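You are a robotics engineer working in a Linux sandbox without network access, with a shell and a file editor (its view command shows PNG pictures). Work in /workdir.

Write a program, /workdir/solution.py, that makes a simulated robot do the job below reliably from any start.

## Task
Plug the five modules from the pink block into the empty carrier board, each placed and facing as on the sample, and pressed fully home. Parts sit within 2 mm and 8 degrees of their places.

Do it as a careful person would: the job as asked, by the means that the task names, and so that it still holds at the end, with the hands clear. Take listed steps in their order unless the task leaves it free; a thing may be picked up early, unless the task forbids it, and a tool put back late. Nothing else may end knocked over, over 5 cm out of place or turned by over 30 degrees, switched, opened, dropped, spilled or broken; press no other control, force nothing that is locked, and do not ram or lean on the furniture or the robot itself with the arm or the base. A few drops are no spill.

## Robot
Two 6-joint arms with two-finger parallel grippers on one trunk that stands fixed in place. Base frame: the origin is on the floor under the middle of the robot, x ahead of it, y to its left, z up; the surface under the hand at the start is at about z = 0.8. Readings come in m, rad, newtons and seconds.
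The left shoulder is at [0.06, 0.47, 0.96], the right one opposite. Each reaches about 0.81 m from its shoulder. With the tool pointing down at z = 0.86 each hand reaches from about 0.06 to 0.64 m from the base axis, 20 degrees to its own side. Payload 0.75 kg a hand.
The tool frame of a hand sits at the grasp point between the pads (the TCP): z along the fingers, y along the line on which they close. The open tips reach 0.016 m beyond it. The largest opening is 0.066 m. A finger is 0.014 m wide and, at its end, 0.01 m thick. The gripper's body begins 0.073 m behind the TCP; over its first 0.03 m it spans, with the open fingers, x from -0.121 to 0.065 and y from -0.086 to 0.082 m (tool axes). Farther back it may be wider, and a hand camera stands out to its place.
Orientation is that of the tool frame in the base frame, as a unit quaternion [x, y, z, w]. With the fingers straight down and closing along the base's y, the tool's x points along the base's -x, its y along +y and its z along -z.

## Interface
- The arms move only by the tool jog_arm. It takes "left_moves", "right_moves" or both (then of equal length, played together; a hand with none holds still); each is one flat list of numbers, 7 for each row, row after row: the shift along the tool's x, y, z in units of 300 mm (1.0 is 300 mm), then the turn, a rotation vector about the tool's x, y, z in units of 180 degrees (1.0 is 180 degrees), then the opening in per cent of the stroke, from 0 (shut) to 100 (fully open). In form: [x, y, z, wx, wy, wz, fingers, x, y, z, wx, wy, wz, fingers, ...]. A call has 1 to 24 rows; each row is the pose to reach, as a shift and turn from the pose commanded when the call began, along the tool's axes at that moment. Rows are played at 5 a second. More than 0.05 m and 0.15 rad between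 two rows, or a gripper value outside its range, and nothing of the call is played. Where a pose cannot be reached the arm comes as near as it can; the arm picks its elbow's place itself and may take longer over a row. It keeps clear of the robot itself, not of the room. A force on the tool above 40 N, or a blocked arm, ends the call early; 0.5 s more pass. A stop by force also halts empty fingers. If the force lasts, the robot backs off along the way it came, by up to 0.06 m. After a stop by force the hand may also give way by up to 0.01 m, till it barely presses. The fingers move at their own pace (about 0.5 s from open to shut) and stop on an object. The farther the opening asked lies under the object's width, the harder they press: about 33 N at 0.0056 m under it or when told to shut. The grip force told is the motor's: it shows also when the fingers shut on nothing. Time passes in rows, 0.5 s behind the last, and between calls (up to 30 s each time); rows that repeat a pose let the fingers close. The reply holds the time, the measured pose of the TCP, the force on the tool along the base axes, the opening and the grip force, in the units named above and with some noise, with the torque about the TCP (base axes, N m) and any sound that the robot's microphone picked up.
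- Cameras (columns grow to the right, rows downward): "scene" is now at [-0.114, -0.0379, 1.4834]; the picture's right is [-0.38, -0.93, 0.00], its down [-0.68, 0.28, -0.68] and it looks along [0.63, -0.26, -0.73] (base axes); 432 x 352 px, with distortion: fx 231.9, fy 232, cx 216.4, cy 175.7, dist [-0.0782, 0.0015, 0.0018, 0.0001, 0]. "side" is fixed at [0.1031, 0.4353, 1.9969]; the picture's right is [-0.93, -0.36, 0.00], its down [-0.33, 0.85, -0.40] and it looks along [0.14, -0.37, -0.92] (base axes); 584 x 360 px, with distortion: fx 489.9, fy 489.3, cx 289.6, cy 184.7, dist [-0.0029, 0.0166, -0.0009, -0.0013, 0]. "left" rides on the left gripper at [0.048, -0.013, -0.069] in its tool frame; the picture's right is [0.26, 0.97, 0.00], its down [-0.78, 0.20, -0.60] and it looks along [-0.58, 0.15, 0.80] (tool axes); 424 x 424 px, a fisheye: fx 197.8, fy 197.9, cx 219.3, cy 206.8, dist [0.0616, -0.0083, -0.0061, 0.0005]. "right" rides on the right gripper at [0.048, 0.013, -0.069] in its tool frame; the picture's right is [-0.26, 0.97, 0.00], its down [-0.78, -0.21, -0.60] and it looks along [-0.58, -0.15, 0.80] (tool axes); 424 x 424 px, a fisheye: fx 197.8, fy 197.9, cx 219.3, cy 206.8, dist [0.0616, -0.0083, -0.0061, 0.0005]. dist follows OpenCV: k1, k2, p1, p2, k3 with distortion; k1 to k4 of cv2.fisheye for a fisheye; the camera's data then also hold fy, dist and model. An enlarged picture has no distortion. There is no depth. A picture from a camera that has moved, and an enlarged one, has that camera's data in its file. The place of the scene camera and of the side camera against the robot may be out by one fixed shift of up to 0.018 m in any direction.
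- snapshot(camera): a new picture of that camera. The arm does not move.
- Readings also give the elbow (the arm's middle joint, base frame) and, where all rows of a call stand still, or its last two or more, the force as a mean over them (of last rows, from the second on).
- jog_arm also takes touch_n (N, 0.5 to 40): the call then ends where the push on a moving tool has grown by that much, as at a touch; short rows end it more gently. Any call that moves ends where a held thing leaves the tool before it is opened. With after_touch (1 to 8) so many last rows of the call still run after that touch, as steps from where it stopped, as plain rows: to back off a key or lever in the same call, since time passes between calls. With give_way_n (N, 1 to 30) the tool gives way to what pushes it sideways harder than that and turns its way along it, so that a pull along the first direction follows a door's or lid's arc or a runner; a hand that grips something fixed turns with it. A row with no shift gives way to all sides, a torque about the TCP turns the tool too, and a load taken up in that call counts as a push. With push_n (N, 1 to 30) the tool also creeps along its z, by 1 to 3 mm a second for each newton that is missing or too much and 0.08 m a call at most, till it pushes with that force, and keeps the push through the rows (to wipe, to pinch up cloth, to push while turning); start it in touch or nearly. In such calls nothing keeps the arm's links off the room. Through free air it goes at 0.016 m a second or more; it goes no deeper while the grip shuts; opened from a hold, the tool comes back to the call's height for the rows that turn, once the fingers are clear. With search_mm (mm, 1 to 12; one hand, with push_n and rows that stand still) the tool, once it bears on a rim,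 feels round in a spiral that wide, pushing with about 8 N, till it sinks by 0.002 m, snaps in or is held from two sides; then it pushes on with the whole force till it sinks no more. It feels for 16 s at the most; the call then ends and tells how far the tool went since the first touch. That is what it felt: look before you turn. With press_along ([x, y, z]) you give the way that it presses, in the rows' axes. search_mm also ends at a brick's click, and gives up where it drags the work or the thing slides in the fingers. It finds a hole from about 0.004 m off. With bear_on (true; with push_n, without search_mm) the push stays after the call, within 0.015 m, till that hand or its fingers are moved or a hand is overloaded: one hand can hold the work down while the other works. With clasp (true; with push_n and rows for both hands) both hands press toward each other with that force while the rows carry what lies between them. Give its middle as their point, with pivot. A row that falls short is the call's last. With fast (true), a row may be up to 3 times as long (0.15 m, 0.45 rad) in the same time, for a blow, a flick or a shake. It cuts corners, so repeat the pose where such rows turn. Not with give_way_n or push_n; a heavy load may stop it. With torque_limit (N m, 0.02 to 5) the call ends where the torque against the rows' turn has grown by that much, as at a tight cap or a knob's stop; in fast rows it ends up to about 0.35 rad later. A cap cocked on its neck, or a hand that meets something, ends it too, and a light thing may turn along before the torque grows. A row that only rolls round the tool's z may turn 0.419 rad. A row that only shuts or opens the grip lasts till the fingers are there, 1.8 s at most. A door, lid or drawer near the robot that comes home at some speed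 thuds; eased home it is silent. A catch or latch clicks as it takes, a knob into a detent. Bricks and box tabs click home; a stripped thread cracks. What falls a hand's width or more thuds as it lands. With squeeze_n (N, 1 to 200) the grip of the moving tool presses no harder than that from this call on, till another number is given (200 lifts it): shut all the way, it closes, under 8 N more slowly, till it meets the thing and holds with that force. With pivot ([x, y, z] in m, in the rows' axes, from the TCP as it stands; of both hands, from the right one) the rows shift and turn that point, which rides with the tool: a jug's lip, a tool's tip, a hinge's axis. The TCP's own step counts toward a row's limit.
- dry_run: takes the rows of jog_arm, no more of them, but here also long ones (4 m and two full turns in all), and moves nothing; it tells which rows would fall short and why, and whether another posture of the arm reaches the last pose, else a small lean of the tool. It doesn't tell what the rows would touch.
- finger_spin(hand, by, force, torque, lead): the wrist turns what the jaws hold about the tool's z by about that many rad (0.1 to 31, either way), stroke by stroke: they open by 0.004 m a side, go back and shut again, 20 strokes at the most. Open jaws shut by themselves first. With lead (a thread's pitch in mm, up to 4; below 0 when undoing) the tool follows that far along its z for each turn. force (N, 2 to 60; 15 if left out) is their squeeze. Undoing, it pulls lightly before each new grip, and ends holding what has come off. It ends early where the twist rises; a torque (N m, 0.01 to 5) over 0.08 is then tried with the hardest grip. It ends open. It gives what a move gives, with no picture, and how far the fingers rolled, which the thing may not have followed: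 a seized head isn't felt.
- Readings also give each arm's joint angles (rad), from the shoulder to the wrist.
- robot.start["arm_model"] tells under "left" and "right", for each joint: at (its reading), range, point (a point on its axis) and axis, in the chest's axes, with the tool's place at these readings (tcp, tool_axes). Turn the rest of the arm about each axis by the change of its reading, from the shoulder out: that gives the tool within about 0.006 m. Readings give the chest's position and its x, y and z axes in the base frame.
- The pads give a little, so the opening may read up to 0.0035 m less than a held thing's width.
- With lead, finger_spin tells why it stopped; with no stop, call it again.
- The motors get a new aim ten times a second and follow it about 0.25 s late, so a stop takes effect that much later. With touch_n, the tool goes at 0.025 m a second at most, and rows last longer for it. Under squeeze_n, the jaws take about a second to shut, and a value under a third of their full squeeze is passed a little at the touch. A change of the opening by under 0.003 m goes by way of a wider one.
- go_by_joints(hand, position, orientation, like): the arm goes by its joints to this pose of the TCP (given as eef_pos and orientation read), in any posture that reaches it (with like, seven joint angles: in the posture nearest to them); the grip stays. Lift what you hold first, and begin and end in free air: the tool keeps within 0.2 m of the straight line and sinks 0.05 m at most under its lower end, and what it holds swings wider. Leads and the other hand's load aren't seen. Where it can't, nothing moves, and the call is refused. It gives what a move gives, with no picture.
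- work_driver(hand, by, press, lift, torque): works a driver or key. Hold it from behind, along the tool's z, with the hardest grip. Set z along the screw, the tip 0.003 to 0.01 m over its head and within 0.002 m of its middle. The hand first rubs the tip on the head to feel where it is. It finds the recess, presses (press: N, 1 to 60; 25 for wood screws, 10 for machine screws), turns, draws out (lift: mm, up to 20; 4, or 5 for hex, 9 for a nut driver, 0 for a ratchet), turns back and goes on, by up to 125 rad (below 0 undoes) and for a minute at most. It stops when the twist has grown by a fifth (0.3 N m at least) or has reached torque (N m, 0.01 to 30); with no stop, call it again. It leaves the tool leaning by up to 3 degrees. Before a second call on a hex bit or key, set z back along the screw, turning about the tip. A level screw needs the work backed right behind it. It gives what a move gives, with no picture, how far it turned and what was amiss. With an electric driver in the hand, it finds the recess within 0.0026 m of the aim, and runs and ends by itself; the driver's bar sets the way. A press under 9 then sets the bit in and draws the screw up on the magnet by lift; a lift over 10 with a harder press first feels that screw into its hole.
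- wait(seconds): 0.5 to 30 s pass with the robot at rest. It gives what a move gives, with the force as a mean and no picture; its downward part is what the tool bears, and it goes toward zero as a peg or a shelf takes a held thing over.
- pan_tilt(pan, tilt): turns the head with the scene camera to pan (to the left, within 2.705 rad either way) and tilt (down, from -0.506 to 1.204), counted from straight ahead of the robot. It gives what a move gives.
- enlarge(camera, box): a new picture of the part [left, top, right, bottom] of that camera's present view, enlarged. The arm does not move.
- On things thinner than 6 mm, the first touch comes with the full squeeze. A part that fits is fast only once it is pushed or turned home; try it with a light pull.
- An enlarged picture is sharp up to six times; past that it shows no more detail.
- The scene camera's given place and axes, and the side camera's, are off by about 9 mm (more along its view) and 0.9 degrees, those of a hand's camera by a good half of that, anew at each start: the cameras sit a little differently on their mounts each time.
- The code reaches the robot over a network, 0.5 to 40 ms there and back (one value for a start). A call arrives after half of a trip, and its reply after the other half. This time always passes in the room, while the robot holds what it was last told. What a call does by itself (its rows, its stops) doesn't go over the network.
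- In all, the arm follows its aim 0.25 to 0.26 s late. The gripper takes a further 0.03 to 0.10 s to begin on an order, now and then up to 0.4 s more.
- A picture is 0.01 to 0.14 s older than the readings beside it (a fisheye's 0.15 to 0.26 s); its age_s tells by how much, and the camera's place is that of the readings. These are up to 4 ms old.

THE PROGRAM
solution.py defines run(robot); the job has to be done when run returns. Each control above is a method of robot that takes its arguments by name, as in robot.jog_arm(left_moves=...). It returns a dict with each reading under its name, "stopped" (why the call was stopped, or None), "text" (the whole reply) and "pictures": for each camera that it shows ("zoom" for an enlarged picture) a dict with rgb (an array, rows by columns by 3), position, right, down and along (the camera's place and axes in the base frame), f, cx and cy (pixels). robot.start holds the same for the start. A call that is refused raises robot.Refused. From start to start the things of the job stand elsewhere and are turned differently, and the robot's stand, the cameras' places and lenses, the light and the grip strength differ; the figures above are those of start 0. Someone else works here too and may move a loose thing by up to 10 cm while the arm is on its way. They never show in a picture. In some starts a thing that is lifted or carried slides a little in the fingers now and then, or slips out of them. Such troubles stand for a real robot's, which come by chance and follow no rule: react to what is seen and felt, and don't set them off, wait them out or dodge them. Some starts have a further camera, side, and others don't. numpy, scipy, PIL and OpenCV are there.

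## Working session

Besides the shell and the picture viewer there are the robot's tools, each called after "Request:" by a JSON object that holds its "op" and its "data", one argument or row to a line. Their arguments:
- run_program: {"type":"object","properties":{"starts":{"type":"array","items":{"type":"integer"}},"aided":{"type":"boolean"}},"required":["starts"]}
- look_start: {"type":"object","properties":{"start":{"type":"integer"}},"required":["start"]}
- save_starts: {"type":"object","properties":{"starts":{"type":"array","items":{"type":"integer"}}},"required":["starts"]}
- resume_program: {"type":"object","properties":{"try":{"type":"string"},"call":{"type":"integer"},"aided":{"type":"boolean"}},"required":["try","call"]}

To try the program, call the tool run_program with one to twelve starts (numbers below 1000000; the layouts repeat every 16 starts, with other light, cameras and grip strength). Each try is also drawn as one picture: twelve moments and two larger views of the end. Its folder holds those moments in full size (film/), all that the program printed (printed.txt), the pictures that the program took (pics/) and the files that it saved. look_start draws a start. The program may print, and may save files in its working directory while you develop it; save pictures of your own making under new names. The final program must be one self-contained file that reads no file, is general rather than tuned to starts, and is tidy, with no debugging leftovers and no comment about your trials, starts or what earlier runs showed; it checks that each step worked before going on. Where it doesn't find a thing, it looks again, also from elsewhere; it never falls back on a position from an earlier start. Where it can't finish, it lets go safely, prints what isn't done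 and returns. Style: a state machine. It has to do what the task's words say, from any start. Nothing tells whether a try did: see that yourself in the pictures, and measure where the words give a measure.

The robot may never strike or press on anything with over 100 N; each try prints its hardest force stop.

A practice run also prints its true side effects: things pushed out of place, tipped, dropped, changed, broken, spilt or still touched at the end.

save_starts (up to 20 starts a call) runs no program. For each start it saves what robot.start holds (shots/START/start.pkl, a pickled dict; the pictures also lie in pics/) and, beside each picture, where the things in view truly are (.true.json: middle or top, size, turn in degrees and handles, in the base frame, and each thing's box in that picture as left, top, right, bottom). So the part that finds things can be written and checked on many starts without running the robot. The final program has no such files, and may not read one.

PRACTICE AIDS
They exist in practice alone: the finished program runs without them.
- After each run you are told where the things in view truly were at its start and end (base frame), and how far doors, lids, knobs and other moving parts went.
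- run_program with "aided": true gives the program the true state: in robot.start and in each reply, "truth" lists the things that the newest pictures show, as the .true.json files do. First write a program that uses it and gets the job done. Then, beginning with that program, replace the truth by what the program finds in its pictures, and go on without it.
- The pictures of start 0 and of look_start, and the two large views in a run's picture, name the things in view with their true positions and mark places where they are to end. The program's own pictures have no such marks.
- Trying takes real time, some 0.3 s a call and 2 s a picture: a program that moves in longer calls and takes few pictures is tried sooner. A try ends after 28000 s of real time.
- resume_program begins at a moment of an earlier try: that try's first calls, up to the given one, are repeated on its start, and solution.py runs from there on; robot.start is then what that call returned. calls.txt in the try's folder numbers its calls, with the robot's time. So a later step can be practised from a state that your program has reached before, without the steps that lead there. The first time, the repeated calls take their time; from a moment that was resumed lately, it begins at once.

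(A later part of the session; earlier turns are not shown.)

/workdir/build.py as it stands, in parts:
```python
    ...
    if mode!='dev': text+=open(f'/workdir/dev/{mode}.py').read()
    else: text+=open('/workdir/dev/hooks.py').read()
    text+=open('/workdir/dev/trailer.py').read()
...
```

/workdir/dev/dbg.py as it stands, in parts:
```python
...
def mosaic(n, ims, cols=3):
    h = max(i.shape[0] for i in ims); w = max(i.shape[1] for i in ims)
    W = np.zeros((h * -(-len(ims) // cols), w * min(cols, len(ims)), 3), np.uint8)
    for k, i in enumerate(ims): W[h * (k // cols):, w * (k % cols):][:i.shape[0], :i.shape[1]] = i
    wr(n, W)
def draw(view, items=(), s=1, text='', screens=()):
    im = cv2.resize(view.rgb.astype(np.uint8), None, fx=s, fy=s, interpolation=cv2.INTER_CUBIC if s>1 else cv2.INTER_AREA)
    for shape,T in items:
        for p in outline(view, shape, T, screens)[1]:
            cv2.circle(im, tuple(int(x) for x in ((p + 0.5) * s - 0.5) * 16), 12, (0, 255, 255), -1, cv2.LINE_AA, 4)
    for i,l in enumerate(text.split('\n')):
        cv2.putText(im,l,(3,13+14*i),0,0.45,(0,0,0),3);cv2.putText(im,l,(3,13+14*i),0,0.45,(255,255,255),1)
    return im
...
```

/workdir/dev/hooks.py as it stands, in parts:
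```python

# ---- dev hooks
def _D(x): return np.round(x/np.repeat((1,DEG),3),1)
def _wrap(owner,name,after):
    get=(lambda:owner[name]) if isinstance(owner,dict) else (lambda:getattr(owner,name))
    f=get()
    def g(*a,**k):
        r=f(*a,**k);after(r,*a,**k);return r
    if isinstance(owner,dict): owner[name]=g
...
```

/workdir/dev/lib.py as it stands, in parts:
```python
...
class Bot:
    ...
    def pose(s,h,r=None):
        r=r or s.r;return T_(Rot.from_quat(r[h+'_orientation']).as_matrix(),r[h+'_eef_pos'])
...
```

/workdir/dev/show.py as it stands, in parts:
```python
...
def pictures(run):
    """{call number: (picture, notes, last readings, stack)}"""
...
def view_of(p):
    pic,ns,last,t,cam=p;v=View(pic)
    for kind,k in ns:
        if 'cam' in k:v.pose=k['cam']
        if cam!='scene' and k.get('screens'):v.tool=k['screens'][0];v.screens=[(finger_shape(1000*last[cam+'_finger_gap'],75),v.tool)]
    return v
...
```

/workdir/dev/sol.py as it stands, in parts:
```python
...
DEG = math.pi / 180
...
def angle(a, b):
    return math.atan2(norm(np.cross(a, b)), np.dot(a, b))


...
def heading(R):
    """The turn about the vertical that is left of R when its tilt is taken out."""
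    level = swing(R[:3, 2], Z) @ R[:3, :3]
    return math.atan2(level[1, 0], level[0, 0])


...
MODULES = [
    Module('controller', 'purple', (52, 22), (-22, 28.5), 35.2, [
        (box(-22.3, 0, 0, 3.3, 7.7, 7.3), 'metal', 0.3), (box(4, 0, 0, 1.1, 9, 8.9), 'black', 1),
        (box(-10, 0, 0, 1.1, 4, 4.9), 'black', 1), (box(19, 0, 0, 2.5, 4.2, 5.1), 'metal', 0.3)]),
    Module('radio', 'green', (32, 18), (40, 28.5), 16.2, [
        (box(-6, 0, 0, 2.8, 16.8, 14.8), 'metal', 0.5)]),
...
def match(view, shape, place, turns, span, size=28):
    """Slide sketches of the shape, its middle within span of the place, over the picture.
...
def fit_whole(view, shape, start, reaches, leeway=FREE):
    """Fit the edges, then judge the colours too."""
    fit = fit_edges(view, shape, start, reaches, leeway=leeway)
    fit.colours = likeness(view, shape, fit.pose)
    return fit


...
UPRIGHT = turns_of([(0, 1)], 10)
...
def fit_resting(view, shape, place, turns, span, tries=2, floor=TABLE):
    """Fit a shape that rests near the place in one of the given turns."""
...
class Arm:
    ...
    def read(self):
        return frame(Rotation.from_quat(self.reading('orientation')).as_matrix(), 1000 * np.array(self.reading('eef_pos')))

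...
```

Request:
{"op": "run_program", "data": {
  "starts": [2,9,4,15],
  "aided": true
}}

```text
start 2: the program ran to its end; ended at 547 s after 359 calls; force stops 0; side effects: none; picture: runs/013_start2/film.png
truly, at the start (base frame, m): purple controller module middle [0.502, -0.06, 0.808], turned 23.0 degrees; green radio module middle [0.284, 0.072, 0.808], turned -50.0 degrees; red thumbstick module middle [0.37, -0.151, 0.819], turned -140.0 degrees; blue screen module middle [0.431, 0.093, 0.811], turned -154.0 degrees; yellow keypad module middle [0.307, -0.144, 0.81], turned -42.0 degrees; white trackball middle [0.505, -0.125, 0.818], turned -89.0 degrees; black parts tray middle [0.505, -0.125, 0.808], turned -89.0 degrees; pink antistatic block middle [0.378, -0.016, 0.804], turned -90.0 degrees; flux brush middle [0.55, 0.05, 0.808], turned -90.0 degrees; small green lead board middle [0.63, -0.1, 0.804], turned -90.0 degrees; solder reel middle [0.697, -0.23, 0.813], turned -90.0 degrees; direction pad middle [0.586, -0.487, 0.827], turned to 0.0 degrees (shut 0.0, open 5.0); sponge middle [0.65, 0.07, 0.816]; bench cloth middle [0.623, 0.288, 0.801]; gamepad front shell middle [0.586, -0.506, 0.814], turned -90.0 degrees; thumbstick cap middle [0.664, -0.47, 0.811], turned -90.0 degrees
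truly, at the end (base frame, m): purple controller module middle [0.403, 0.162, 0.82], turned -90.0 degrees; green radio module middle [0.403, 0.1, 0.82], turned -90.0 degrees; red thumbstick module middle [0.375, -0.155, 0.819], turned -141.0 degrees; blue screen module middle [0.355, 0.14, 0.82], turned -90.0 degrees; yellow keypad module middle [0.355, 0.095, 0.823], turned -90.0 degrees; direction pad middle [0.586, -0.487, 0.827], turned to 0.0 degrees (shut 0.0, open 5.0); gamepad front shell middle [0.586, -0.506, 0.814], turned -90.0 degrees; gamepad back shell middle [0.575, -0.663, 0.821], turned -90.0 degrees; bench cloth middle [0.623, 0.288, 0.801]; thumbstick cap middle [0.664, -0.47, 0.811], turned -90.0 degrees; green circuit board middle [0.672, -0.56, 0.803], turned -90.0 degrees; grid mat middle [0.677, -0.55, 0.801], turned -90.0 degrees; right shoulder bumper middle [0.652, -0.637, 0.809], turned -90.0 degrees; white trackball middle [0.505, -0.125, 0.818], turned -89.0 degrees; left shoulder bumper middle [0.669, -0.633, 0.811], turned -90.0 degrees; white ball holder middle [0.717, -0.497, 0.819], turned -90.0 degrees
truly, parts that move: direction pad turns from 0 (shut) to 5 (open) degrees: 0 at the start, 0 to 0 on the way, 0 at the end; right rear paddle slides from 0 (shut) to 1 (open) mm: -0 at the start, -0 to -0 on the way, -0 at the end
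Y c5.2 g0.0 d5.5 -5/1.58>-5/0.87 REST0
[327 t501] GRASP red
        [-3.7 -3.  33.9] 1.8
        [ 1.   1.9 26.5] 4.8
        [-0.2  2.1 18.9] 6.0
        [-0.   1.  12.1] 5.2
        [-0.6  0.4 11. ] 5.1
        [-0.1  0.3  6.4] 5.6
        [0.4 0.6 1.9] 6.3
        [0.2 0.  0.6] 5.0
   gap -1.1000000000000014 held [ 0.   0.   0.1 -0.1  0.  -0.2]
[336 t512] CARRY red
[337 t516] ALIGN red
     fit fit_held red e0.84 c0.00 d0.30 [349.9  25.  835.1] yaw -90.6 tilt 1.6
     fit fit_held red e0.84 c0.00 d0.30 [349.9  25.  835.1] yaw -90.6 tilt 1.6
     fit fit_held red e0.84 c0.00 d0.30 [349.9  25.  835.1] yaw -90.6 tilt 1.6
     fit fit_held red e0.84 c0.00 d0.30 [349.9  25.  835.1] yaw -90.6 tilt 1.6
     fit follow_block block e0.44 c0.00 d0.21 [375.1  -3.7 809.1] yaw 91.3 tilt 0.0
align (thumbstick): the pink block does not show under the module
[338 t516] RECOVER red
[340 t519] CARRY red
[341 t520] ALIGN red
     fit fit_held red e0.84 c0.00 d0.31 [347.2  25.2 835.6] yaw -90.2 tilt 0.5
     fit fit_held red e0.84 c0.00 d0.31 [347.2  25.2 835.6] yaw -90.2 tilt 0.5
     fit fit_held red e0.84 c0.00 d0.31 [347.2  25.2 835.6] yaw -90.2 tilt 0.5
     fit fit_held red e0.84 c0.00 d0.31 [347.2  25.2 835.6] yaw -90.2 tilt 0.5
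     fit follow_block block e0.47 c0.00 d0.22 [375.   -3.9 809.1] yaw 90.6 tilt 0.0
align (thumbstick): the pink block does not show under the module
[342 t520] RECOVER red
[344 t524] PUT_BACK red
[350 t531] RELEASE red
[353 t534] SEARCH 
     fit search block e0.89 c0.00 d0.25 [372.9  -5.  809.1] yaw 89.7 tilt 0.0
[356 t539] PLAN 
[356 t539] FINAL_CHECK 
     fit seating board e0.93 c0.00 d0.19 [370.5 152.  812.1] yaw -90.2 tilt 0.1
     fit seating blue e0.85 c0.00 d0.72 [351.3 151.9 824.3] yaw -90.0 tilt 0.8
     seating blue [ 0.3 -0.2 -1.   0.6  0.5  0.2]
     fit seating board e0.93 c0.00 d0.19 [370.5 152.  812.1] yaw -90.2 tilt 0.1
     fit seating green e0.90 c0.00 d1.58 [399.  111.7 824.6] yaw -89.7 tilt 0.3
     seating green [ 0.1 -0.3 -0.6  0.2 -0.1  0.5]
     fit seating board e0.93 c0.00 d0.19 [370.5 152.  812.1] yaw -90.2 tilt 0.1
     fit seating yellow e0.82 c0.00 d0.88 [350.9 107.3 824.8] yaw -90.7 tilt 0.4
     seating yellow [ 0.1  0.2 -0.5 -0.5 -0.1 -0.5]
     fit seating board e0.93 c0.00 d0.19 [370.5 152.  812.1] yaw -90.2 tilt 0.1
     fit seating purple e0.98 c0.00 d0.76 [399.8 173.5 824.3] yaw -90.8 tilt 2.2
     seating purple [ 0.7 -0.4 -0.9 -0.   2.1 -0.5]
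Not plugged in: thumbstick.
wall 632 cpu 103 pictures 60

start 9: the program ran to its end; ended at 645 s after 400 calls; force stops 0; side effects: none; picture: runs/013_start9/film.png
truly, at the start (base frame, m): purple controller module middle [0.542, -0.017, 0.808], turned -6.0 degrees; green radio module middle [0.521, -0.139, 0.808], turned 162.0 degrees; red thumbstick module middle [0.317, 0.018, 0.812], turned 19.0 degrees; blue screen module middle [0.336, -0.075, 0.807], turned 110.0 degrees; yellow keypad module middle [0.554, 0.071, 0.81], turned 61.0 degrees; pink antistatic block middle [0.428, -0.066, 0.804], turned -90.0 degrees; white trackball middle [0.525, -0.214, 0.818], turned -62.0 degrees; black parts tray middle [0.525, -0.214, 0.808], turned -62.0 degrees; flux brush middle [0.6, 0.0, 0.808], turned -90.0 degrees; bench cloth middle [0.673, 0.238, 0.801]; small green lead board middle [0.68, -0.15, 0.804], turned -90.0 degrees; sponge middle [0.7, 0.02, 0.816]
truly, at the end (base frame, m): purple controller module middle [0.453, 0.112, 0.82], turned -90.0 degrees; green radio module middle [0.453, 0.05, 0.82], turned -91.0 degrees; red thumbstick module middle [0.405, 0.135, 0.832], turned -90.0 degrees; blue screen module middle [0.405, 0.09, 0.82], turned -90.0 degrees; yellow keypad module middle [0.405, 0.045, 0.823], turned -90.0 degrees; white trackball middle [0.525, -0.214, 0.818], turned -62.0 degrees; black parts tray middle [0.525, -0.214, 0.808], turned -62.0 degrees; direction pad middle [0.637, -0.537, 0.827], turned to 0.0 degrees (shut 0.0, open 5.0); gamepad front shell middle [0.636, -0.556, 0.814], turned -90.0 degrees; pink antistatic block middle [0.42, -0.063, 0.804], turned -89.0 degrees
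truly, parts that move: direction pad turns from 0 (shut) to 5 (open) degrees: 0 at the start, 0 to 0 on the way, 0 at the end
[-0.6  0.5 15.9] 5.5
        [-0.6  0.5  9.2] 3.8
        [-0.5 -0.1  4.4] 4.7
        [ 0.2 -1.  -0.9] 4.6
   gap -1.1999999999999993 held [ 0.   0.  -1.8  0.1  0.1 -0.3]
[377 t614] CARRY red
[379 t621] ALIGN red
     fit fit_held red e0.75 c0.00 d0.41 [410.6 110.5 845.2] yaw -89.7 tilt 0.2
     fit fit_held red e0.74 c0.00 d0.41 [410.6 110.5 845.2] yaw -89.7 tilt 0.2
     fit fit_held red e0.74 c0.00 d0.41 [410.6 110.5 845.2] yaw -89.7 tilt 0.2
     fit fit_held red e0.74 c0.00 d0.41 [410.6 110.5 845.2] yaw -89.7 tilt 0.2
     fit align board e0.97 c0.00 d0.25 [431.8  67.4 811.3] yaw -89.8 tilt 0.1
   held [-0.2  0.7 -1.   0.2  0.1 -0.7] goal [-0.2  1.4 -0.7 -0.1 -0.  -0. ]
[380 t621] PLUG_IN red
        [-0.3 -0.4 16.1] 4.0 
        [ 0.1 -0.5 12.5] 5.2 
        [-0.2  0.6 10.2] 5.4 
        [0.3 0.  8.6] 5.9 
        [-0.1  0.7  6. ] 5.8 
        [-0.1  0.3  5.3] 7.2 
        [-0.1  0.3  5.1] 9.3 
        [-0.2  0.8  3.2] 8.4 
        [-0.3  1.   0.5] 6.8 
        [ 0.   0.9 -1.3] 9.6 snap
        [ 0.3  0.9 -1.5] 16.9 
        [ 0.2  0.8 -1.5] 17.6 
[392 t630] RELEASE red
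[395 t634] INSPECT red
     fit seating board e0.99 c0.00 d0.29 [432.7  67.1 812.9] yaw -89.7 tilt 0.1
     fit seating red e0.82 c0.00 d0.48 [413.  112.1 825.9] yaw -90.4 tilt 0.0
     seating red [ 0.   0.2 -0.2 -0.  -0.1 -0.6]
[396 t634] PLAN red
[396 t634] FINAL_CHECK 
     fit seating board e0.88 c0.00 d0.20 [432.1  66.5 812. ] yaw -89.8 tilt 0.1
     fit seating green e0.96 c0.00 d1.46 [461.4  26.3 824.6] yaw -90.0 tilt 2.2
     seating green [ 0.6 -0.3 -0.6  1.3  1.6 -0.3]
     fit seating board e0.88 c0.00 d0.20 [432.1  66.5 812. ] yaw -89.8 tilt 0.1
     fit seating blue e0.85 c0.00 d0.71 [413.2  66.2 823.4] yaw -89.8 tilt 1.2
     seating blue [ 0.6 -0.2 -1.8  0.8  0.8  0. ]
     fit seating board e0.88 c0.00 d0.20 [432.1  66.5 812. ] yaw -89.8 tilt 0.1
     fit seating yellow e0.90 c0.00 d0.75 [413.   20.7 824.4] yaw -90.1 tilt 1.0
     seating yellow [ 0.2 -0.7 -0.9 -0.7  0.7 -0.3]
     fit seating board e0.88 c0.00 d0.20 [432.1  66.5 812. ] yaw -89.8 tilt 0.1
     fit seating purple e0.97 c0.00 d0.71 [461.   88.4 824.4] yaw -89.5 tilt 1.9
     seating purple [ 0.5 -0.3 -0.8  0.   1.8  0.2]
     fit seating board e0.88 c0.00 d0.20 [432.1  66.5 812. ] yaw -89.8 tilt 0.1
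     fit seating red e0.81 c0.00 d0.57 [412.9 111.8 824. ] yaw -90.1 tilt 0.1
     seating red [ 0.5  0.4 -1.3  0.  -0.2 -0.4]
All five modules are plugged in as on the sample.
wall 751 cpu 146 pictures 69

start 4: the program ran to its end; ended at 513 s after 339 calls; force stops 0; side effects: none; picture: runs/013_start4/film.png
truly, at the start (base frame, m): purple controller module middle [0.408, -0.205, 0.808], turned -64.0 degrees; green radio module middle [0.555, -0.16, 0.808], turned -1.0 degrees; red thumbstick module middle [0.589, 0.053, 0.819], turned -80.0 degrees; blue screen module middle [0.378, -0.027, 0.807], turned -146.0 degrees; yellow keypad module middle [0.597, -0.043, 0.81], turned 32.0 degrees; white trackball middle [0.492, -0.22, 0.818], turned -108.0 degrees; black parts tray middle [0.492, -0.22, 0.808], turned -108.0 degrees; pink antistatic block middle [0.478, -0.066, 0.804], turned -90.0 degrees; flux brush middle [0.65, 0.0, 0.808], turned -90.0 degrees; small green lead board middle [0.73, -0.15, 0.804], turned -90.0 degrees
truly, at the end (base frame, m): purple controller module middle [0.503, 0.112, 0.82], turned -90.0 degrees; green radio module middle [0.555, -0.16, 0.808], turned -1.0 degrees; red thumbstick module middle [0.455, 0.135, 0.832], turned -88.0 degrees; blue screen module middle [0.455, 0.089, 0.82], turned -90.0 degrees; yellow keypad module middle [0.455, 0.045, 0.823], turned -90.0 degrees; white trackball middle [0.492, -0.22, 0.818], turned -108.0 degrees; black parts tray middle [0.492, -0.22, 0.808], turned -108.0 degrees; direction pad middle [0.686, -0.537, 0.827], turned to 0.0 degrees (shut 0.0, open 5.0)
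truly, parts that move: direction pad turns from 0 (shut) to 5 (open) degrees: 0 at the start, 0 to 0 on the way, 0 at the end
      [-0.5  1.3 -0.7] 2.7
   gap -1.0 held [ 0.4  0.  -0.5  0.2  0.1  0.1]
[306 t471] CARRY purple
[307 t477] ALIGN purple
     fit fit_held purple e0.89 c0.00 d0.70 [514.3 141.  846.3] yaw -89.0 tilt 0.6
     fit align board e0.98 c0.00 d0.13 [488.2 118.7 812. ] yaw -88.9 tilt 0.0
   held [ 1.4  0.  -0.8  0.   0.8 -0.2] goal [ 0.4  0.7 -0.  -0.   0.   0.1]
[308 t477] PLUG_IN purple
        [ 0.   0.2 16.5] 4.9 
        [0.1 1.5 9.8] 4.1 
        [0.6 1.7 9.9] 5.4 
        [0.6 1.7 9.7] 3.8 
        [0.4 0.  9.2] 4.2 
        [ 0.7 -0.5  8.7] 4.2 
        [ 0.4 -1.   8. ] 6.0 
        [ 0.3 -0.7  6.1] 9.7 
        [ 0.4 -0.2  5.3] 8.5 
        [ 0.5 -0.2  5. ] 10.6 
        [ 0.5 -0.1  4.1] 9.3 
        [0.4 0.1 3.4] 9.3 
        [0.5 0.1 3.3] 11.2 
        [ 0.6 -0.2 -0.2] 10.8 snap
        [ 0.7 -0.2 -0.5] 13.8 
        [ 0.7 -0.2 -0.6] 12.2 
        [ 0.8 -0.2 -0.6] 13.6 
        [ 0.9 -0.2 -0.7] 17.6 
[326 t490] RELEASE purple
[329 t494] INSPECT purple
     fit seating board e0.97 c0.00 d0.14 [488.  118.7 812.3] yaw -88.9 tilt 0.0
     fit seating purple e0.96 c0.00 d0.38 [516.2 140.9 825. ] yaw -89.2 tilt 0.2
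     seating purple [ 0.1 -0.3 -0.5  0.   0.2 -0.3]
[330 t494] PLAN purple
plan: the radio module is out of reach
[330 t494] PLAN 
[330 t494] SEARCH 
     fit search block e0.93 c0.00 d0.31 [496.8 -36.3 809. ] yaw 90.5 tilt 0.0
     no green [ 713. -134.  812.]
     no green [713. -95. 812.]
     fit identify green e0.66 c0.52 d16.19 [760.2 -98.7 799.9] yaw 120.5 tilt 136.5
[336 t500] PLAN 
plan: the radio module is out of reach
[336 t500] PLAN 
[336 t500] FINAL_CHECK 
     fit seating board e0.97 c0.00 d0.19 [487.9 118.1 811.4] yaw -89.0 tilt 0.1
     fit seating blue e0.85 c0.00 d0.67 [468.7 117.2 823.5] yaw -88.7 tilt 1.0
     seating blue [ 0.3 -0.6 -1.1  0.3  0.9  0.3]
     fit seating board e0.97 c0.00 d0.19 [487.9 118.1 811.4] yaw -89.0 tilt 0.1
     fit seating yellow e0.93 c0.00 d0.72 [469.3  72.1 823.7] yaw -89.2 tilt 0.9
     seating yellow [ 0.2 -0.7 -0.8 -0.6  0.7 -0.2]
     fit seating board e0.97 c0.00 d0.19 [487.9 118.1 811.4] yaw -89.0 tilt 0.1
     fit seating red e0.89 c0.00 d0.52 [468.1 163.  823.3] yaw -87.2 tilt 0.1
     seating red [ 0.5  0.3 -1.4  0.   0.   1.8]
     fit seating board e0.97 c0.00 d0.19 [487.9 118.1 811.4] yaw -89.0 tilt 0.1
     fit seating purple e0.97 c0.00 d0.71 [516.5 140.3 823.9] yaw -89.5 tilt 1.8
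     seating purple [ 0.5 -0.3 -0.7  0.   1.8 -0.4]
Not plugged in: radio.
wall 576 cpu 85 pictures 71

start 15: the program ran to its end; ended at 444 s after 300 calls; force stops 0; side effects: none; picture: runs/013_start15/film.png
truly, at the start (base frame, m): purple controller module middle [0.293, -0.149, 0.808], turned 56.0 degrees; green radio module middle [0.302, 0.086, 0.808], turned -94.0 degrees; red thumbstick module middle [0.272, -0.062, 0.819], turned -69.0 degrees; blue screen module middle [0.353, -0.085, 0.807], turned -21.0 degrees; yellow keypad module middle [0.378, 0.054, 0.809], turned 169.0 degrees; white trackball middle [0.402, -0.153, 0.818], turned -103.0 degrees; black parts tray middle [0.402, -0.153, 0.808], turned -103.0 degrees; pink antistatic block middle [0.381, -0.011, 0.804], turned -88.0 degrees; flux brush middle [0.55, 0.05, 0.808], turned -90.0 degrees; small green lead board middle [0.63, -0.1, 0.804], turned -90.0 degrees; bench cloth middle [0.623, 0.288, 0.801]; sponge middle [0.65, 0.07, 0.816]
truly, at the end (base frame, m): purple controller module middle [0.403, 0.162, 0.82], turned -90.0 degrees; green radio module middle [0.403, 0.1, 0.82], turned -90.0 degrees; red thumbstick module middle [0.355, 0.185, 0.832], turned -92.0 degrees; blue screen module middle [0.355, 0.14, 0.82], turned -90.0 degrees; yellow keypad module middle [0.355, 0.095, 0.823], turned -90.0 degrees; direction pad middle [0.587, -0.487, 0.827], turned to 0.0 degrees (shut 0.0, open 5.0); gamepad front shell middle [0.586, -0.506, 0.814], turned -90.0 degrees; white trackball middle [0.402, -0.153, 0.818], turned -103.0 degrees; black parts tray middle [0.402, -0.153, 0.808], turned -103.0 degrees; thumbstick cap middle [0.664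, -0.47, 0.811], turned -90.0 degrees; gamepad back shell middle [0.575, -0.663, 0.821], turned -90.0 degrees; bench cloth middle [0.623, 0.288, 0.801]; green circuit board middle [0.673, -0.56, 0.803], turned -90.0 degrees; grid mat middle [0.677, -0.55, 0.801], turned -90.0 degrees; white ball holder middle [0.717, -0.497, 0.819], turned -90.0 degrees; right shoulder bumper middle [0.653, -0.637, 0.809], turned -90.0 degrees
truly, parts that move: direction pad turns from 0 (shut) to 5 (open) degrees: 0 at the start, 0 to 0 on the way, 0 at the end
 tilt 0.0
   move purple LY c0.0 g0.0 d5.5 0/0.98>0/1.42 
[268 t409] GRASP purple
        [ 0.2  0.5 19.9] 4.6
        [ 0.3  1.  11.2] 5.9
        [-0.   0.4  5.8] 5.8
        [ 0.5 -0.1  0.9] 4.7
        [-0.3  0.8 -0.8] 3.3
   gap -1.0 held [ 0.   0.  -1.2 -0.4  0.  -0. ]
[274 t415] CARRY purple
[275 t419] ALIGN purple
     fit fit_held purple e0.88 c0.00 d0.38 [386.4 145.2 845.9] yaw -89.9 tilt 2.1
     fit align board e0.99 c0.00 d0.21 [357.9 122.4 811.4] yaw -89.7 tilt 0.1
   held [ 0.8  0.2 -1.5  1.3 -0.4 -0.1] goal [ 0.1  0.5 -0.6  0.1  0.   0.2]
[276 t419] PLUG_IN purple
        [-0.   0.4 17.9] 5.6 
        [ 0.3 -0.2 14.9] 6.4 
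        [ 0.2  0.  11. ] 5.7 
        [0.  1.  8.4] 2.1 
        [0.  1.4 7.7] 2.4 
        [0.1 1.3 7.7] 2.6 
        [0.1 1.2 7.4] 3.8 
        [0.2 1.1 7.3] 3.0 
        [0.3 0.5 6.6] 3.4 
        [ 0.2 -0.3  6.5] 7.2 
        [ 0.2 -0.1  5.4] 5.0 
        [ 0.3 -0.2  5. ] 7.5 
        [ 0.3 -0.2  4.9] 10.2 
        [ 0.5 -0.4  3.9] 10.8 
        [ 0.3 -0.1  0.9] 10.5 snap
        [ 0.5 -0.5  0.1] 15.1 
[293 t432] RELEASE purple
[296 t435] INSPECT purple
     fit seating board e1.00 c0.00 d0.23 [357.7 121.9 813. ] yaw -89.7 tilt 0.1
     fit seating purple e0.96 c0.00 d0.46 [386.3 143.5 825.8] yaw -89.6 tilt 0.0
     seating purple [ 0.2 -0.6 -0.4  0.   0.1  0.1]
[297 t435] PLAN purple
[297 t435] FINAL_CHECK 
     fit seating board e0.94 c0.00 d0.20 [357.8 122.3 812.4] yaw -89.8 tilt 0.1
     fit seating yellow e0.93 c0.00 d0.71 [338.6  77.2 825. ] yaw -89.8 tilt 0.6
     seating yellow [ 0.1 -0.  -0.6 -0.3  0.5 -0. ]
     fit seating board e0.94 c0.00 d0.20 [357.8 122.3 812.4] yaw -89.8 tilt 0.1
     fit seating green e0.98 c0.00 d1.40 [386.6  81.9 825.1] yaw -90.0 tilt 0.8
     seating green [ 0.2 -0.5 -0.5  0.7 -0.1 -0.2]
     fit seating board e0.94 c0.00 d0.20 [357.8 122.3 812.4] yaw -89.8 tilt 0.1
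     fit seating red e0.89 c0.00 d0.53 [338.5 167.6 824.7] yaw -91.7 tilt 0.3
     seating red [ 0.4  0.4 -1.   0.1  0.2 -2. ]
     fit seating board e0.94 c0.00 d0.20 [357.8 122.3 812.4] yaw -89.8 tilt 0.1
     fit seating blue e0.88 c0.00 d0.64 [338.6 121.8 824.6] yaw -89.9 tilt 0.6
     seating blue [ 0.3 -0.5 -1.  -0.1  0.5 -0.1]
     fit seating board e0.94 c0.00 d0.20 [357.8 122.3 812.4] yaw -89.8 tilt 0.1
     fit seating purple e0.99 c0.00 d0.70 [386.7 144.1 825. ] yaw -89.8 tilt 2.1
     seating purple [ 0.5 -0.4 -0.6 -0.1  2.   0. ]
All five modules are plugged in as on the sample.
wall 503 cpu 64 pictures 64
```

```bash
cd /workdir; python3 - <<'E'
s=open('dev/hooks.py').read()
s=s.replace("# ---- dev hooks\n","# ---- dev hooks\nimport builtins as _b\n_T=open('trace.txt','w')\ndef print(*a,**k):\n    _b.print(*a,file=_T,flush=True)\n    if a and isinstance(a[0],str) and a[0][:1].isalpha(): _b.print(*a)\n")
open('dev/hooks.py','w').write(s)
E
cat > dev/brief.sh <<'E'
#!/bin/bash
# brief.sh RUN : moves and setbacks
for r in "$@"; do f=/workdir/runs/$r/trace.txt; [ -f $f ] || f=/workdir/runs/$r/printed.txt
echo "== $r"; awk '/^\[/{s=$1" "$2" "$3} /^   move/{if(s~/PLAN/)print s,$0} /^[a-zA-Z]/{print s,"!!",$0}' $f | cut -c1-150; done
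E
chmod +x dev/brief.sh; dev/brief.sh 013_start2 013_start9 013_start4 013_start15
```

```text
== 013_start2
[47 t93] PLAN    move blue LY c2.3 g1.5 d2.5 0/1.01>0/1.49 
[78 t135] PLAN    move green LY c0.0 g0.0 d5.5 0/1.42>0/1.17 
[108 t172] PLAN    move yellow RY c3.3 g0.0 d5.5 -24/1.66>-24/0.75 
[141 t215] PLAN    move purple RY c6.0 g0.0 d5.5 -12/0.76>-11/1.01 REST0
[163 t248] PLAN    move purple LY c0.0 g0.0 d5.5 0/0.91>0/1.41 
[194 t287] PLAN    move red RY c5.2 g0.0 d5.5 -6/1.59>-5/0.87 REST0
[206 t314] ALIGN !! align (thumbstick): the pink block does not show under the module
[210 t319] ALIGN !! align (thumbstick): the pink block does not show under the module
[226 t339] PLAN    move red RY c5.2 g0.0 d5.5 -6/1.59>-5/0.87 REST0
[238 t364] ALIGN !! align (thumbstick): the pink block does not show under the module
[242 t369] ALIGN !! align (thumbstick): the pink block does not show under the module
[259 t388] PLAN    move red RY c5.2 g0.0 d5.5 -6/1.59>-5/0.87 REST0
[271 t415] ALIGN !! align (thumbstick): the pink block does not show under the module
[275 t420] ALIGN !! align (thumbstick): the pink block does not show under the module
[292 t440] PLAN    move red RY c5.2 g0.0 d5.5 -6/1.59>-5/0.87 REST0
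[305 t468] ALIGN !! align (thumbstick): the pink block does not show under the module
[309 t472] ALIGN !! align (thumbstick): the pink block does not show under the module
[325 t492] PLAN    move red RY c5.2 g0.0 d5.5 -6/1.59>-5/0.87 REST0
[337 t516] ALIGN !! align (thumbstick): the pink block does not show under the module
[341 t520] ALIGN !! align (thumbstick): the pink block does not show under the module
[356 t539] FINAL_CHECK !! Not plugged in: thumbstick.
[356 t539] FINAL_CHECK !! wall 632 cpu 103 pictures 60
== 013_start9
[56 t106] PLAN    move green RY c4.8 g0.0 d5.5 -30/1.14>-29/0.76 
[56 t106] APPROACH !! approach (radio): the module is not where it was
[64 t135] PLAN    move green RY c4.9 g0.0 d5.5 30/1.15>29/0.74 
[115 t202] PLAN    move blue RY c9.6 g1.5 d2.5 0/1.30>0/0.87 REST0
[138 t246] PLAN    move blue RX c11.2 g1.0 d5.5 2/0.78>-36/1.32 REST0
[159 t280] PLAN    move blue RX c11.7 g1.0 d5.5 2/0.73>-35/1.50 REST0
[181 t318] PLAN    move blue LY c1.5 g0.0 d5.5 -12/0.71>-12/1.29 
[216 t360] PLAN    move yellow LX c10.9 g1.0 d5.5 -24/0.85>-24/0.89 REST0
[216 t360] APPROACH !! approach (keypad): the module is not where it was
[223 t381] PLAN    move yellow LX c10.0 g1.0 d5.5 -18/0.79>-18/0.78 REST0
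[247 t425] PLAN    move yellow LY c1.9 g0.0 d5.5 17/0.77>18/1.19 
[280 t468] PLAN    move purple RX c13.9 g1.0 d5.5 -29/0.59>-30/1.43 REST0
[303 t507] PLAN    move purple LY c1.2 g0.0 d5.5 -12/0.74>-12/1.17 
[337 t548] PLAN    move red RY c24.8 g0.0 d5.5 33/1.29>-51/1.03 REST14
[365 t592] PLAN    move red LY c1.5 g0.0 d5.5 -12/0.71>-12/1.10 
[396 t634] FINAL_CHECK !! All five modules are plugged in as on the sample.
[396 t634] FINAL_CHECK !! wall 751 cpu 146 pictures 69
== 013_start4
[58 t102] PLAN    move blue LX c6.1 g2.5 d2.5 -5/0.73>-6/0.99 
[93 t146] PLAN    move purple RX c9.5 g1.0 d5.5 -12/1.71>-12/0.89 REST0
[113 t180] PLAN    move purple LY c2.9 g0.0 d5.5 -23/0.84>-24/1.09 
[113 t180] APPROACH !! approach (controller): the module is not where it was
[122 t203] PLAN    move purple LY c5.9 g0.0 d5.5 -24/0.84>-24/1.09 
[122 t203] APPROACH !! approach (controller): the module is not where it was
[130 t220] PLAN    move purple LY c8.9 g0.0 d5.5 -24/0.84>-24/1.09 
[130 t220] APPROACH !! approach (controller): the module is not where it was
[138 t239] PLAN    move purple RX c9.6 g1.0 d5.5 -11/0.86>-11/0.90 REST0
[160 t270] PLAN    move purple LY c2.9 g0.0 d5.5 -23/0.84>-24/1.09 
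[160 t270] APPROACH !! approach (controller): the module is not where it was
[168 t291] PLAN    move yellow RY c16.1 g0.0 d5.5 -36/0.70>-35/0.71 REST0
[190 t323] PLAN    move yellow LY c3.0 g0.0 d5.5 -23/0.81>-24/1.09 
[229 t368] PLAN    move red LX c25.6 g5.5 d2.5 -35/0.47>-35/0.76 REST0
[270 t412] PLAN    move purple RX c28.7 g2.2 d5.5 -21/0.67>-31/0.91 REST52
[297 t450] PLAN    move purple LX c6.1 g1.0 d5.5 23/0.79>-29/1.26 
[330 t494] PLAN !! plan: the radio module is out of reach
[336 t500] PLAN !! plan: the radio module is out of reach
[336 t500] FINAL_CHECK !! Not plugged in: radio.
[336 t500] FINAL_CHECK !! wall 576 cpu 85 pictures 71
== 013_start15
[62 t118] PLAN    move yellow LX c6.0 g2.5 d2.5 -24/1.38>12/1.17 
[93 t159] PLAN    move green LX c1.4 g1.0 d5.5 -5/1.50>-6/1.26 
[123 t191] PLAN    move red LX c2.3 g1.0 d5.5 0/0.67>0/1.66 
[160 t233] PLAN    move purple RY c5.2 g0.0 d5.5 0/1.70>0/0.87 REST0
[160 t233] APPROACH !! approach (controller): the module is not where it was
[183 t278] PLAN    move blue RX c7.4 g2.2 d5.5 0/1.27>0/0.87 REST0
[192 t301] ALIGN !! align (screen): the pink block does not show under the module
[207 t314] PLAN    move blue LY c0.2 g0.0 d5.5 5/0.88>6/1.42 
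[239 t356] PLAN    move purple RX c9.6 g1.0 d5.5 20/1.75>-29/1.00 REST0
[263 t396] PLAN    move purple LY c0.0 g0.0 d5.5 0/0.96>0/1.42 
[297 t435] FINAL_CHECK !! All five modules are plugged in as on the sample.
[297 t435] FINAL_CHECK !! wall 503 cpu 64 pictures 64
```

```bash
cd /workdir/dev; python3 show.py 013_start9 57 217 013_start4 114 123 161 013_start15 161 192 013_start2 206 210; grep -A6 -E '^\[(56|216) t' ../runs/013_start9/printed.txt | cut -c1-120 | head -30;  grep -B14 -A6 -E '^\[(160) t.*APP' ../runs/013_start15/printed.txt | cut -c1-120 | tail -12; grep -A40 -E '^\[.*SEARCH' ../runs/013_start4/printed.txt | head -22 | cut -c1-120
```

```text
[56 t106] PLAN 
   move green RY c4.8 g0.0 d5.5 -30/1.14>-29/0.76 
[56 t106] APPROACH green
     no green [ 539. -164.  807.]
approach (radio): the module is not where it was
[59 t127] RECOVER green
[61 t131] SEARCH 
     fit search block e0.91 c0.00 d0.30 [441.7 -89.7 809. ] yaw 90.2 tilt 0.0
     fit identify green e0.91 c0.68 d10.56 [ 529.9 -161.3  820.7] yaw 162.4 tilt 0.0
--
[216 t360] PLAN blue
   move yellow LX c10.9 g1.0 d5.5 -24/0.85>-24/0.89 REST0
[216 t360] APPROACH yellow
     no yellow [563.  48. 810.]
approach (keypad): the module is not where it was
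[218 t371] RECOVER yellow
[220 t375] SEARCH 
     fit search block e0.93 c0.00 d0.29 [436.  -86.9 809.2] yaw 90.5 tilt 0.0
     fit identify yellow e0.95 c0.80 d7.03 [588.1  79.3 792.5] yaw 62.4 tilt 0.0
     fit seating board e0.99 c0.00 d0.14 [358.1 123.1 813.3] yaw -89.8 tilt 0.1
     fit seating red e0.98 c0.00 d0.51 [338.2 168.2 826.3] yaw -92.1 tilt 1.4
     seating red [-0.3  0.2 -0.2  0.2  1.3 -2.3]
[160 t233] PLAN red
   move purple RY c5.2 g0.0 d5.5 0/1.70>0/0.87 REST0
[160 t233] APPROACH purple
     no purple [ 277. -168.  808.]
approach (controller): the module is not where it was
[164 t249] RECOVER purple
[166 t253] SEARCH 
     fit search block e0.63 c0.00 d0.29 [368.4 -26.1 809. ] yaw 92.0 tilt 0.0
     fit identify purple e0.94 c0.83 d1.68 [ 324.6 -256.   810.2] yaw 53.5 tilt 50.0
[41 t73] SEARCH 
     fit search block e0.94 c0.00 d0.31 [494.3 -38.1 809. ] yaw 90.8 tilt 0.0
     fit identify green e0.83 c0.43 d16.47 [619.2  82.  800.9] yaw -41.2 tilt 127.2
     fit identify blue e0.92 c0.82 d4.69 [399.2  -0.9 803.3] yaw -145.6 tilt 0.0
     fit identify yellow e0.94 c0.79 d7.22 [629.  -13.9 798.2] yaw 32.5 tilt 0.0
     fit identify red e1.00 c0.71 d7.38 [614.8  84.3 802.8] yaw -79.5 tilt 0.0
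     fit identify purple e0.98 c0.78 d1.43 [ 420.2 -179.3  811.8] yaw -63.4 tilt 0.0
[58 t102] PLAN 
   move blue LX c6.1 g2.5 d2.5 -5/0.73>-6/0.99 
[58 t102] APPROACH blue
     fit identify blue e0.94 c0.90 d0.23 [393.2   0.2 811. ] yaw -145.1 tilt 0.0
     fit follow_block block e0.88 c0.00 d0.24 [493. -37. 809.] yaw 90.8 tilt 0.0
   move blue LX c8.1 g3.5 d2.5 -17/1.08>-18/1.19 
[61 t116] GRASP blue
        [ 2.   0.2 12.3] 5.6
        [ 1.4  0.1 11.2] 4.8
        [0.3 0.3 8.9] 5.0
        [ 0.2 -0.1  4. ] 4.3
        [-0.8 -0.9 -0.3] 6.3
   gap -0.9000000000000021 held [ 0.1  0.  -0.5  0.2  0.1  0.3]
[68 t124] CARRY blue
[69 t128] ALIGN blue
```

View /workdir/v/t.png

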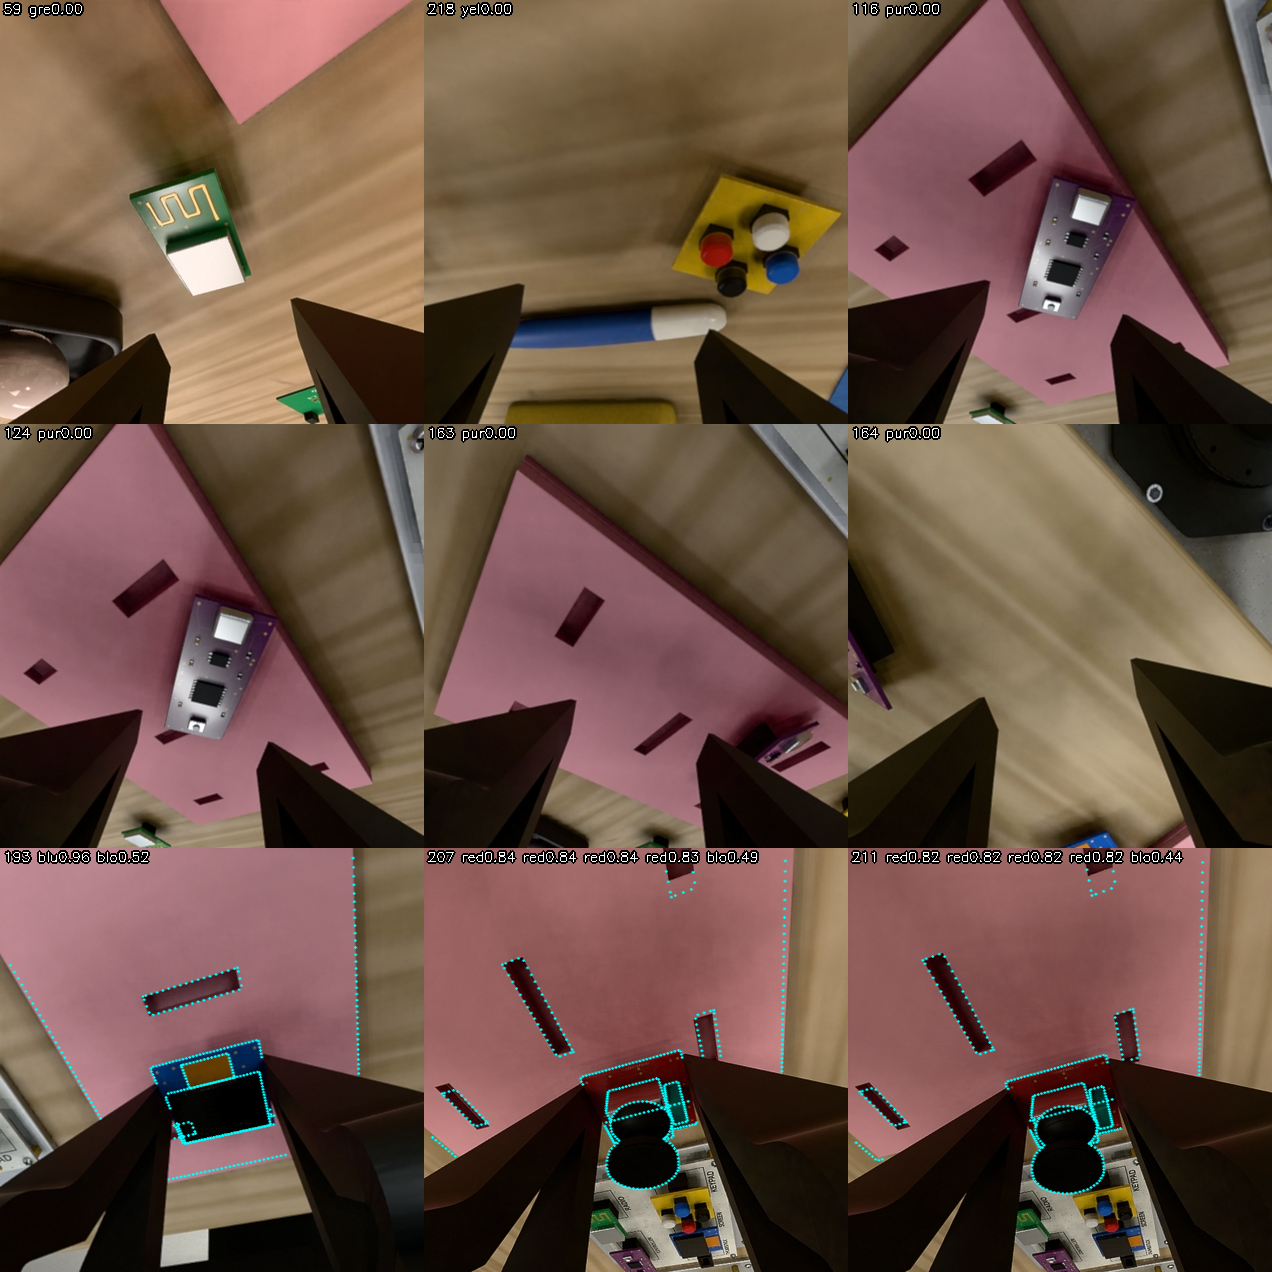

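```bash
cd /workdir/dev; cat reid.py; cat > t2.py <<'E'
from show import *
import sol
ims=[]
for run,n in (('013_start9',59),('013_start4',116),('013_start4',124),('011_start0',200)):
    P=pictures(run);v=view_of(P[n]);k=[k for t,k in P[n][1] if t=='nofit']
    if not k:continue
    k=k[0];m=[m for m in MODULES if m.colour==k['name']][0]
    if not hasattr(v,'tool'): v.tool=None
    print(run,n,k['place'],k['args'][:2])
    ex=k['args'][2] if len(k['args'])>2 else None
    f=fit_resting(v,m.shape,k['place'],UPRIGHT,18,3,k['args'][1]);print(' upright',f.edges,f.colours,f.pose[:3,3],heading(f.pose)/DEG,angle(f.pose[:3,2],Z)/DEG)
    ims.append(draw(v,[(m.shape,f.pose)]))
    print(' match',[(round(s,2),round(heading(T)/DEG)) for s,T in sorted(match(v,m.shape,k['place'],UPRIGHT,18),key=lambda x:-x[0])[:6]])
    if ex is not None:
        f=fit_whole(v,m.shape,ex,(16,10,6,3,2));print(' expected',f.edges,f.colours,f.pose[:3,3],heading(f.pose)/DEG,angle(f.pose[:3,2],Z)/DEG,'from',ex[:3,3],heading(ex)/DEG)
        ims.append(draw(v,[(m.shape,ex)]));ims.append(draw(v,[(m.shape,f.pose)]))
mosaic('t',ims)
E
python3 t2.py
```

```text
from show import *
for run in sys.argv[1:]:
    P=pictures(run);ims=[];block=None
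    for n,p in P.items():
        v=view_of(p)
        for kind,k in p[1]:
            if kind=='nofit' and p[4]!='scene' or kind=='fit' and k['who']=='identify':
                m=[m for m in MODULES if m.colour==k['name']][0];place=k['place'] if kind=='nofit' else apply(k['pose'],m.shape.middle)
                t=time.time();f=identify(v,m,place,18,place[2]-m.shape.height(np.eye(4)))
                print(n,p[4],m.colour,'was %.2f %.2f'%(k.get('edges',0),k.get('colours',0)),f and 'now %.2f %.2f'%(f.edges,f.colours),f and ' flip %.2f'%likeness(v,m.shape,f.pose@frame(turn(Z*np.pi))),'%.1fs'%(time.time()-t))
            if kind=='fit' and k['name']=='block':
                if block is None:
                    f=fit_resting(v,BLOCK,apply(k['pose'],BLOCK.middle),UPRIGHT,30,2);block=frame(turn(Z*heading(f.pose)),at_height(v,f.pose[:3,3],809))
                else: f=fit_edges(v,BLOCK,block,(24,12,6,3,2),[],(5,5,0.1,0.001,0.001,0.02));block=f.pose if f.edges>.6 else block
                print('   block',n,'%.2f %.2f'%(f.edges,f.colours),f.pose[:3,3],heading(f.pose)/DEG)
013_start9 59 [ 538.54 -163.62  807.4 ] (18, np.float64(800.0))
 upright 0.6618025751072961 0.4243409335613251 [ 530.15 -164.41  811.08] 161.3403819693937 7.26480323128653
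 match [(0.47, 160), (0.43, 170), (0.42, 150), (0.42, 140), (0.41, 130), (0.4, 120)]
 expected 0.3232758620689655 0.33422696590423584 [ 543.23 -168.9   808.46] 163.06146336467006 6.601074290419691 from [ 538.54 -163.62  812.  ] 162.52116711014122
013_start4 116 [468.48  -8.86 816.29] (18, np.float64(808.6376592572212))
 upright 0.18869731800766282 0.2315131276845932 [470.13  -0.84 817.1 ] 142.9112797104504 13.775491688966902
 match [(0.24, 140), (0.22, -30), (0.22, -130), (0.22, 150), (0.21, 180), (0.21, -40)]
 expected 0.5964022140221402 0.1453130841255188 [472.06  -7.6  818.95] -48.833941907982 1.5107306088774464 from [468.54  -8.93 820.64] -49.06618743670446
013_start4 124 [470.7   -7.65 816.66] (18, np.float64(809.005859375))
 upright 0.22988505747126436 0.22169309854507446 [471.67  -2.29 812.18] 142.99820060839954 10.139197031458622
 match [(0.24, 140), (0.22, 150), (0.2, 130), (0.19, 180), (0.19, -40), (0.19, 160)]
 expected 0.5821033210332103 0.13034668564796448 [471.4   -7.11 818.45] -48.88830165325858 1.7839346474614595 from [470.77  -7.73 821.01] -49.634116948665564
011_start0 200 [325.99 -51.48 817.13] (18, np.float64(809.4794399539965))
 upright 0.38745387453874536 0.2809098958969116 [321.25 -39.34 820.8 ] -69.91184544340382 2.709707845481593
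 match [(0.38, -80), (0.37, 100), (0.37, -90), (0.34, -70), (0.34, 110), (0.33, -50)]
```

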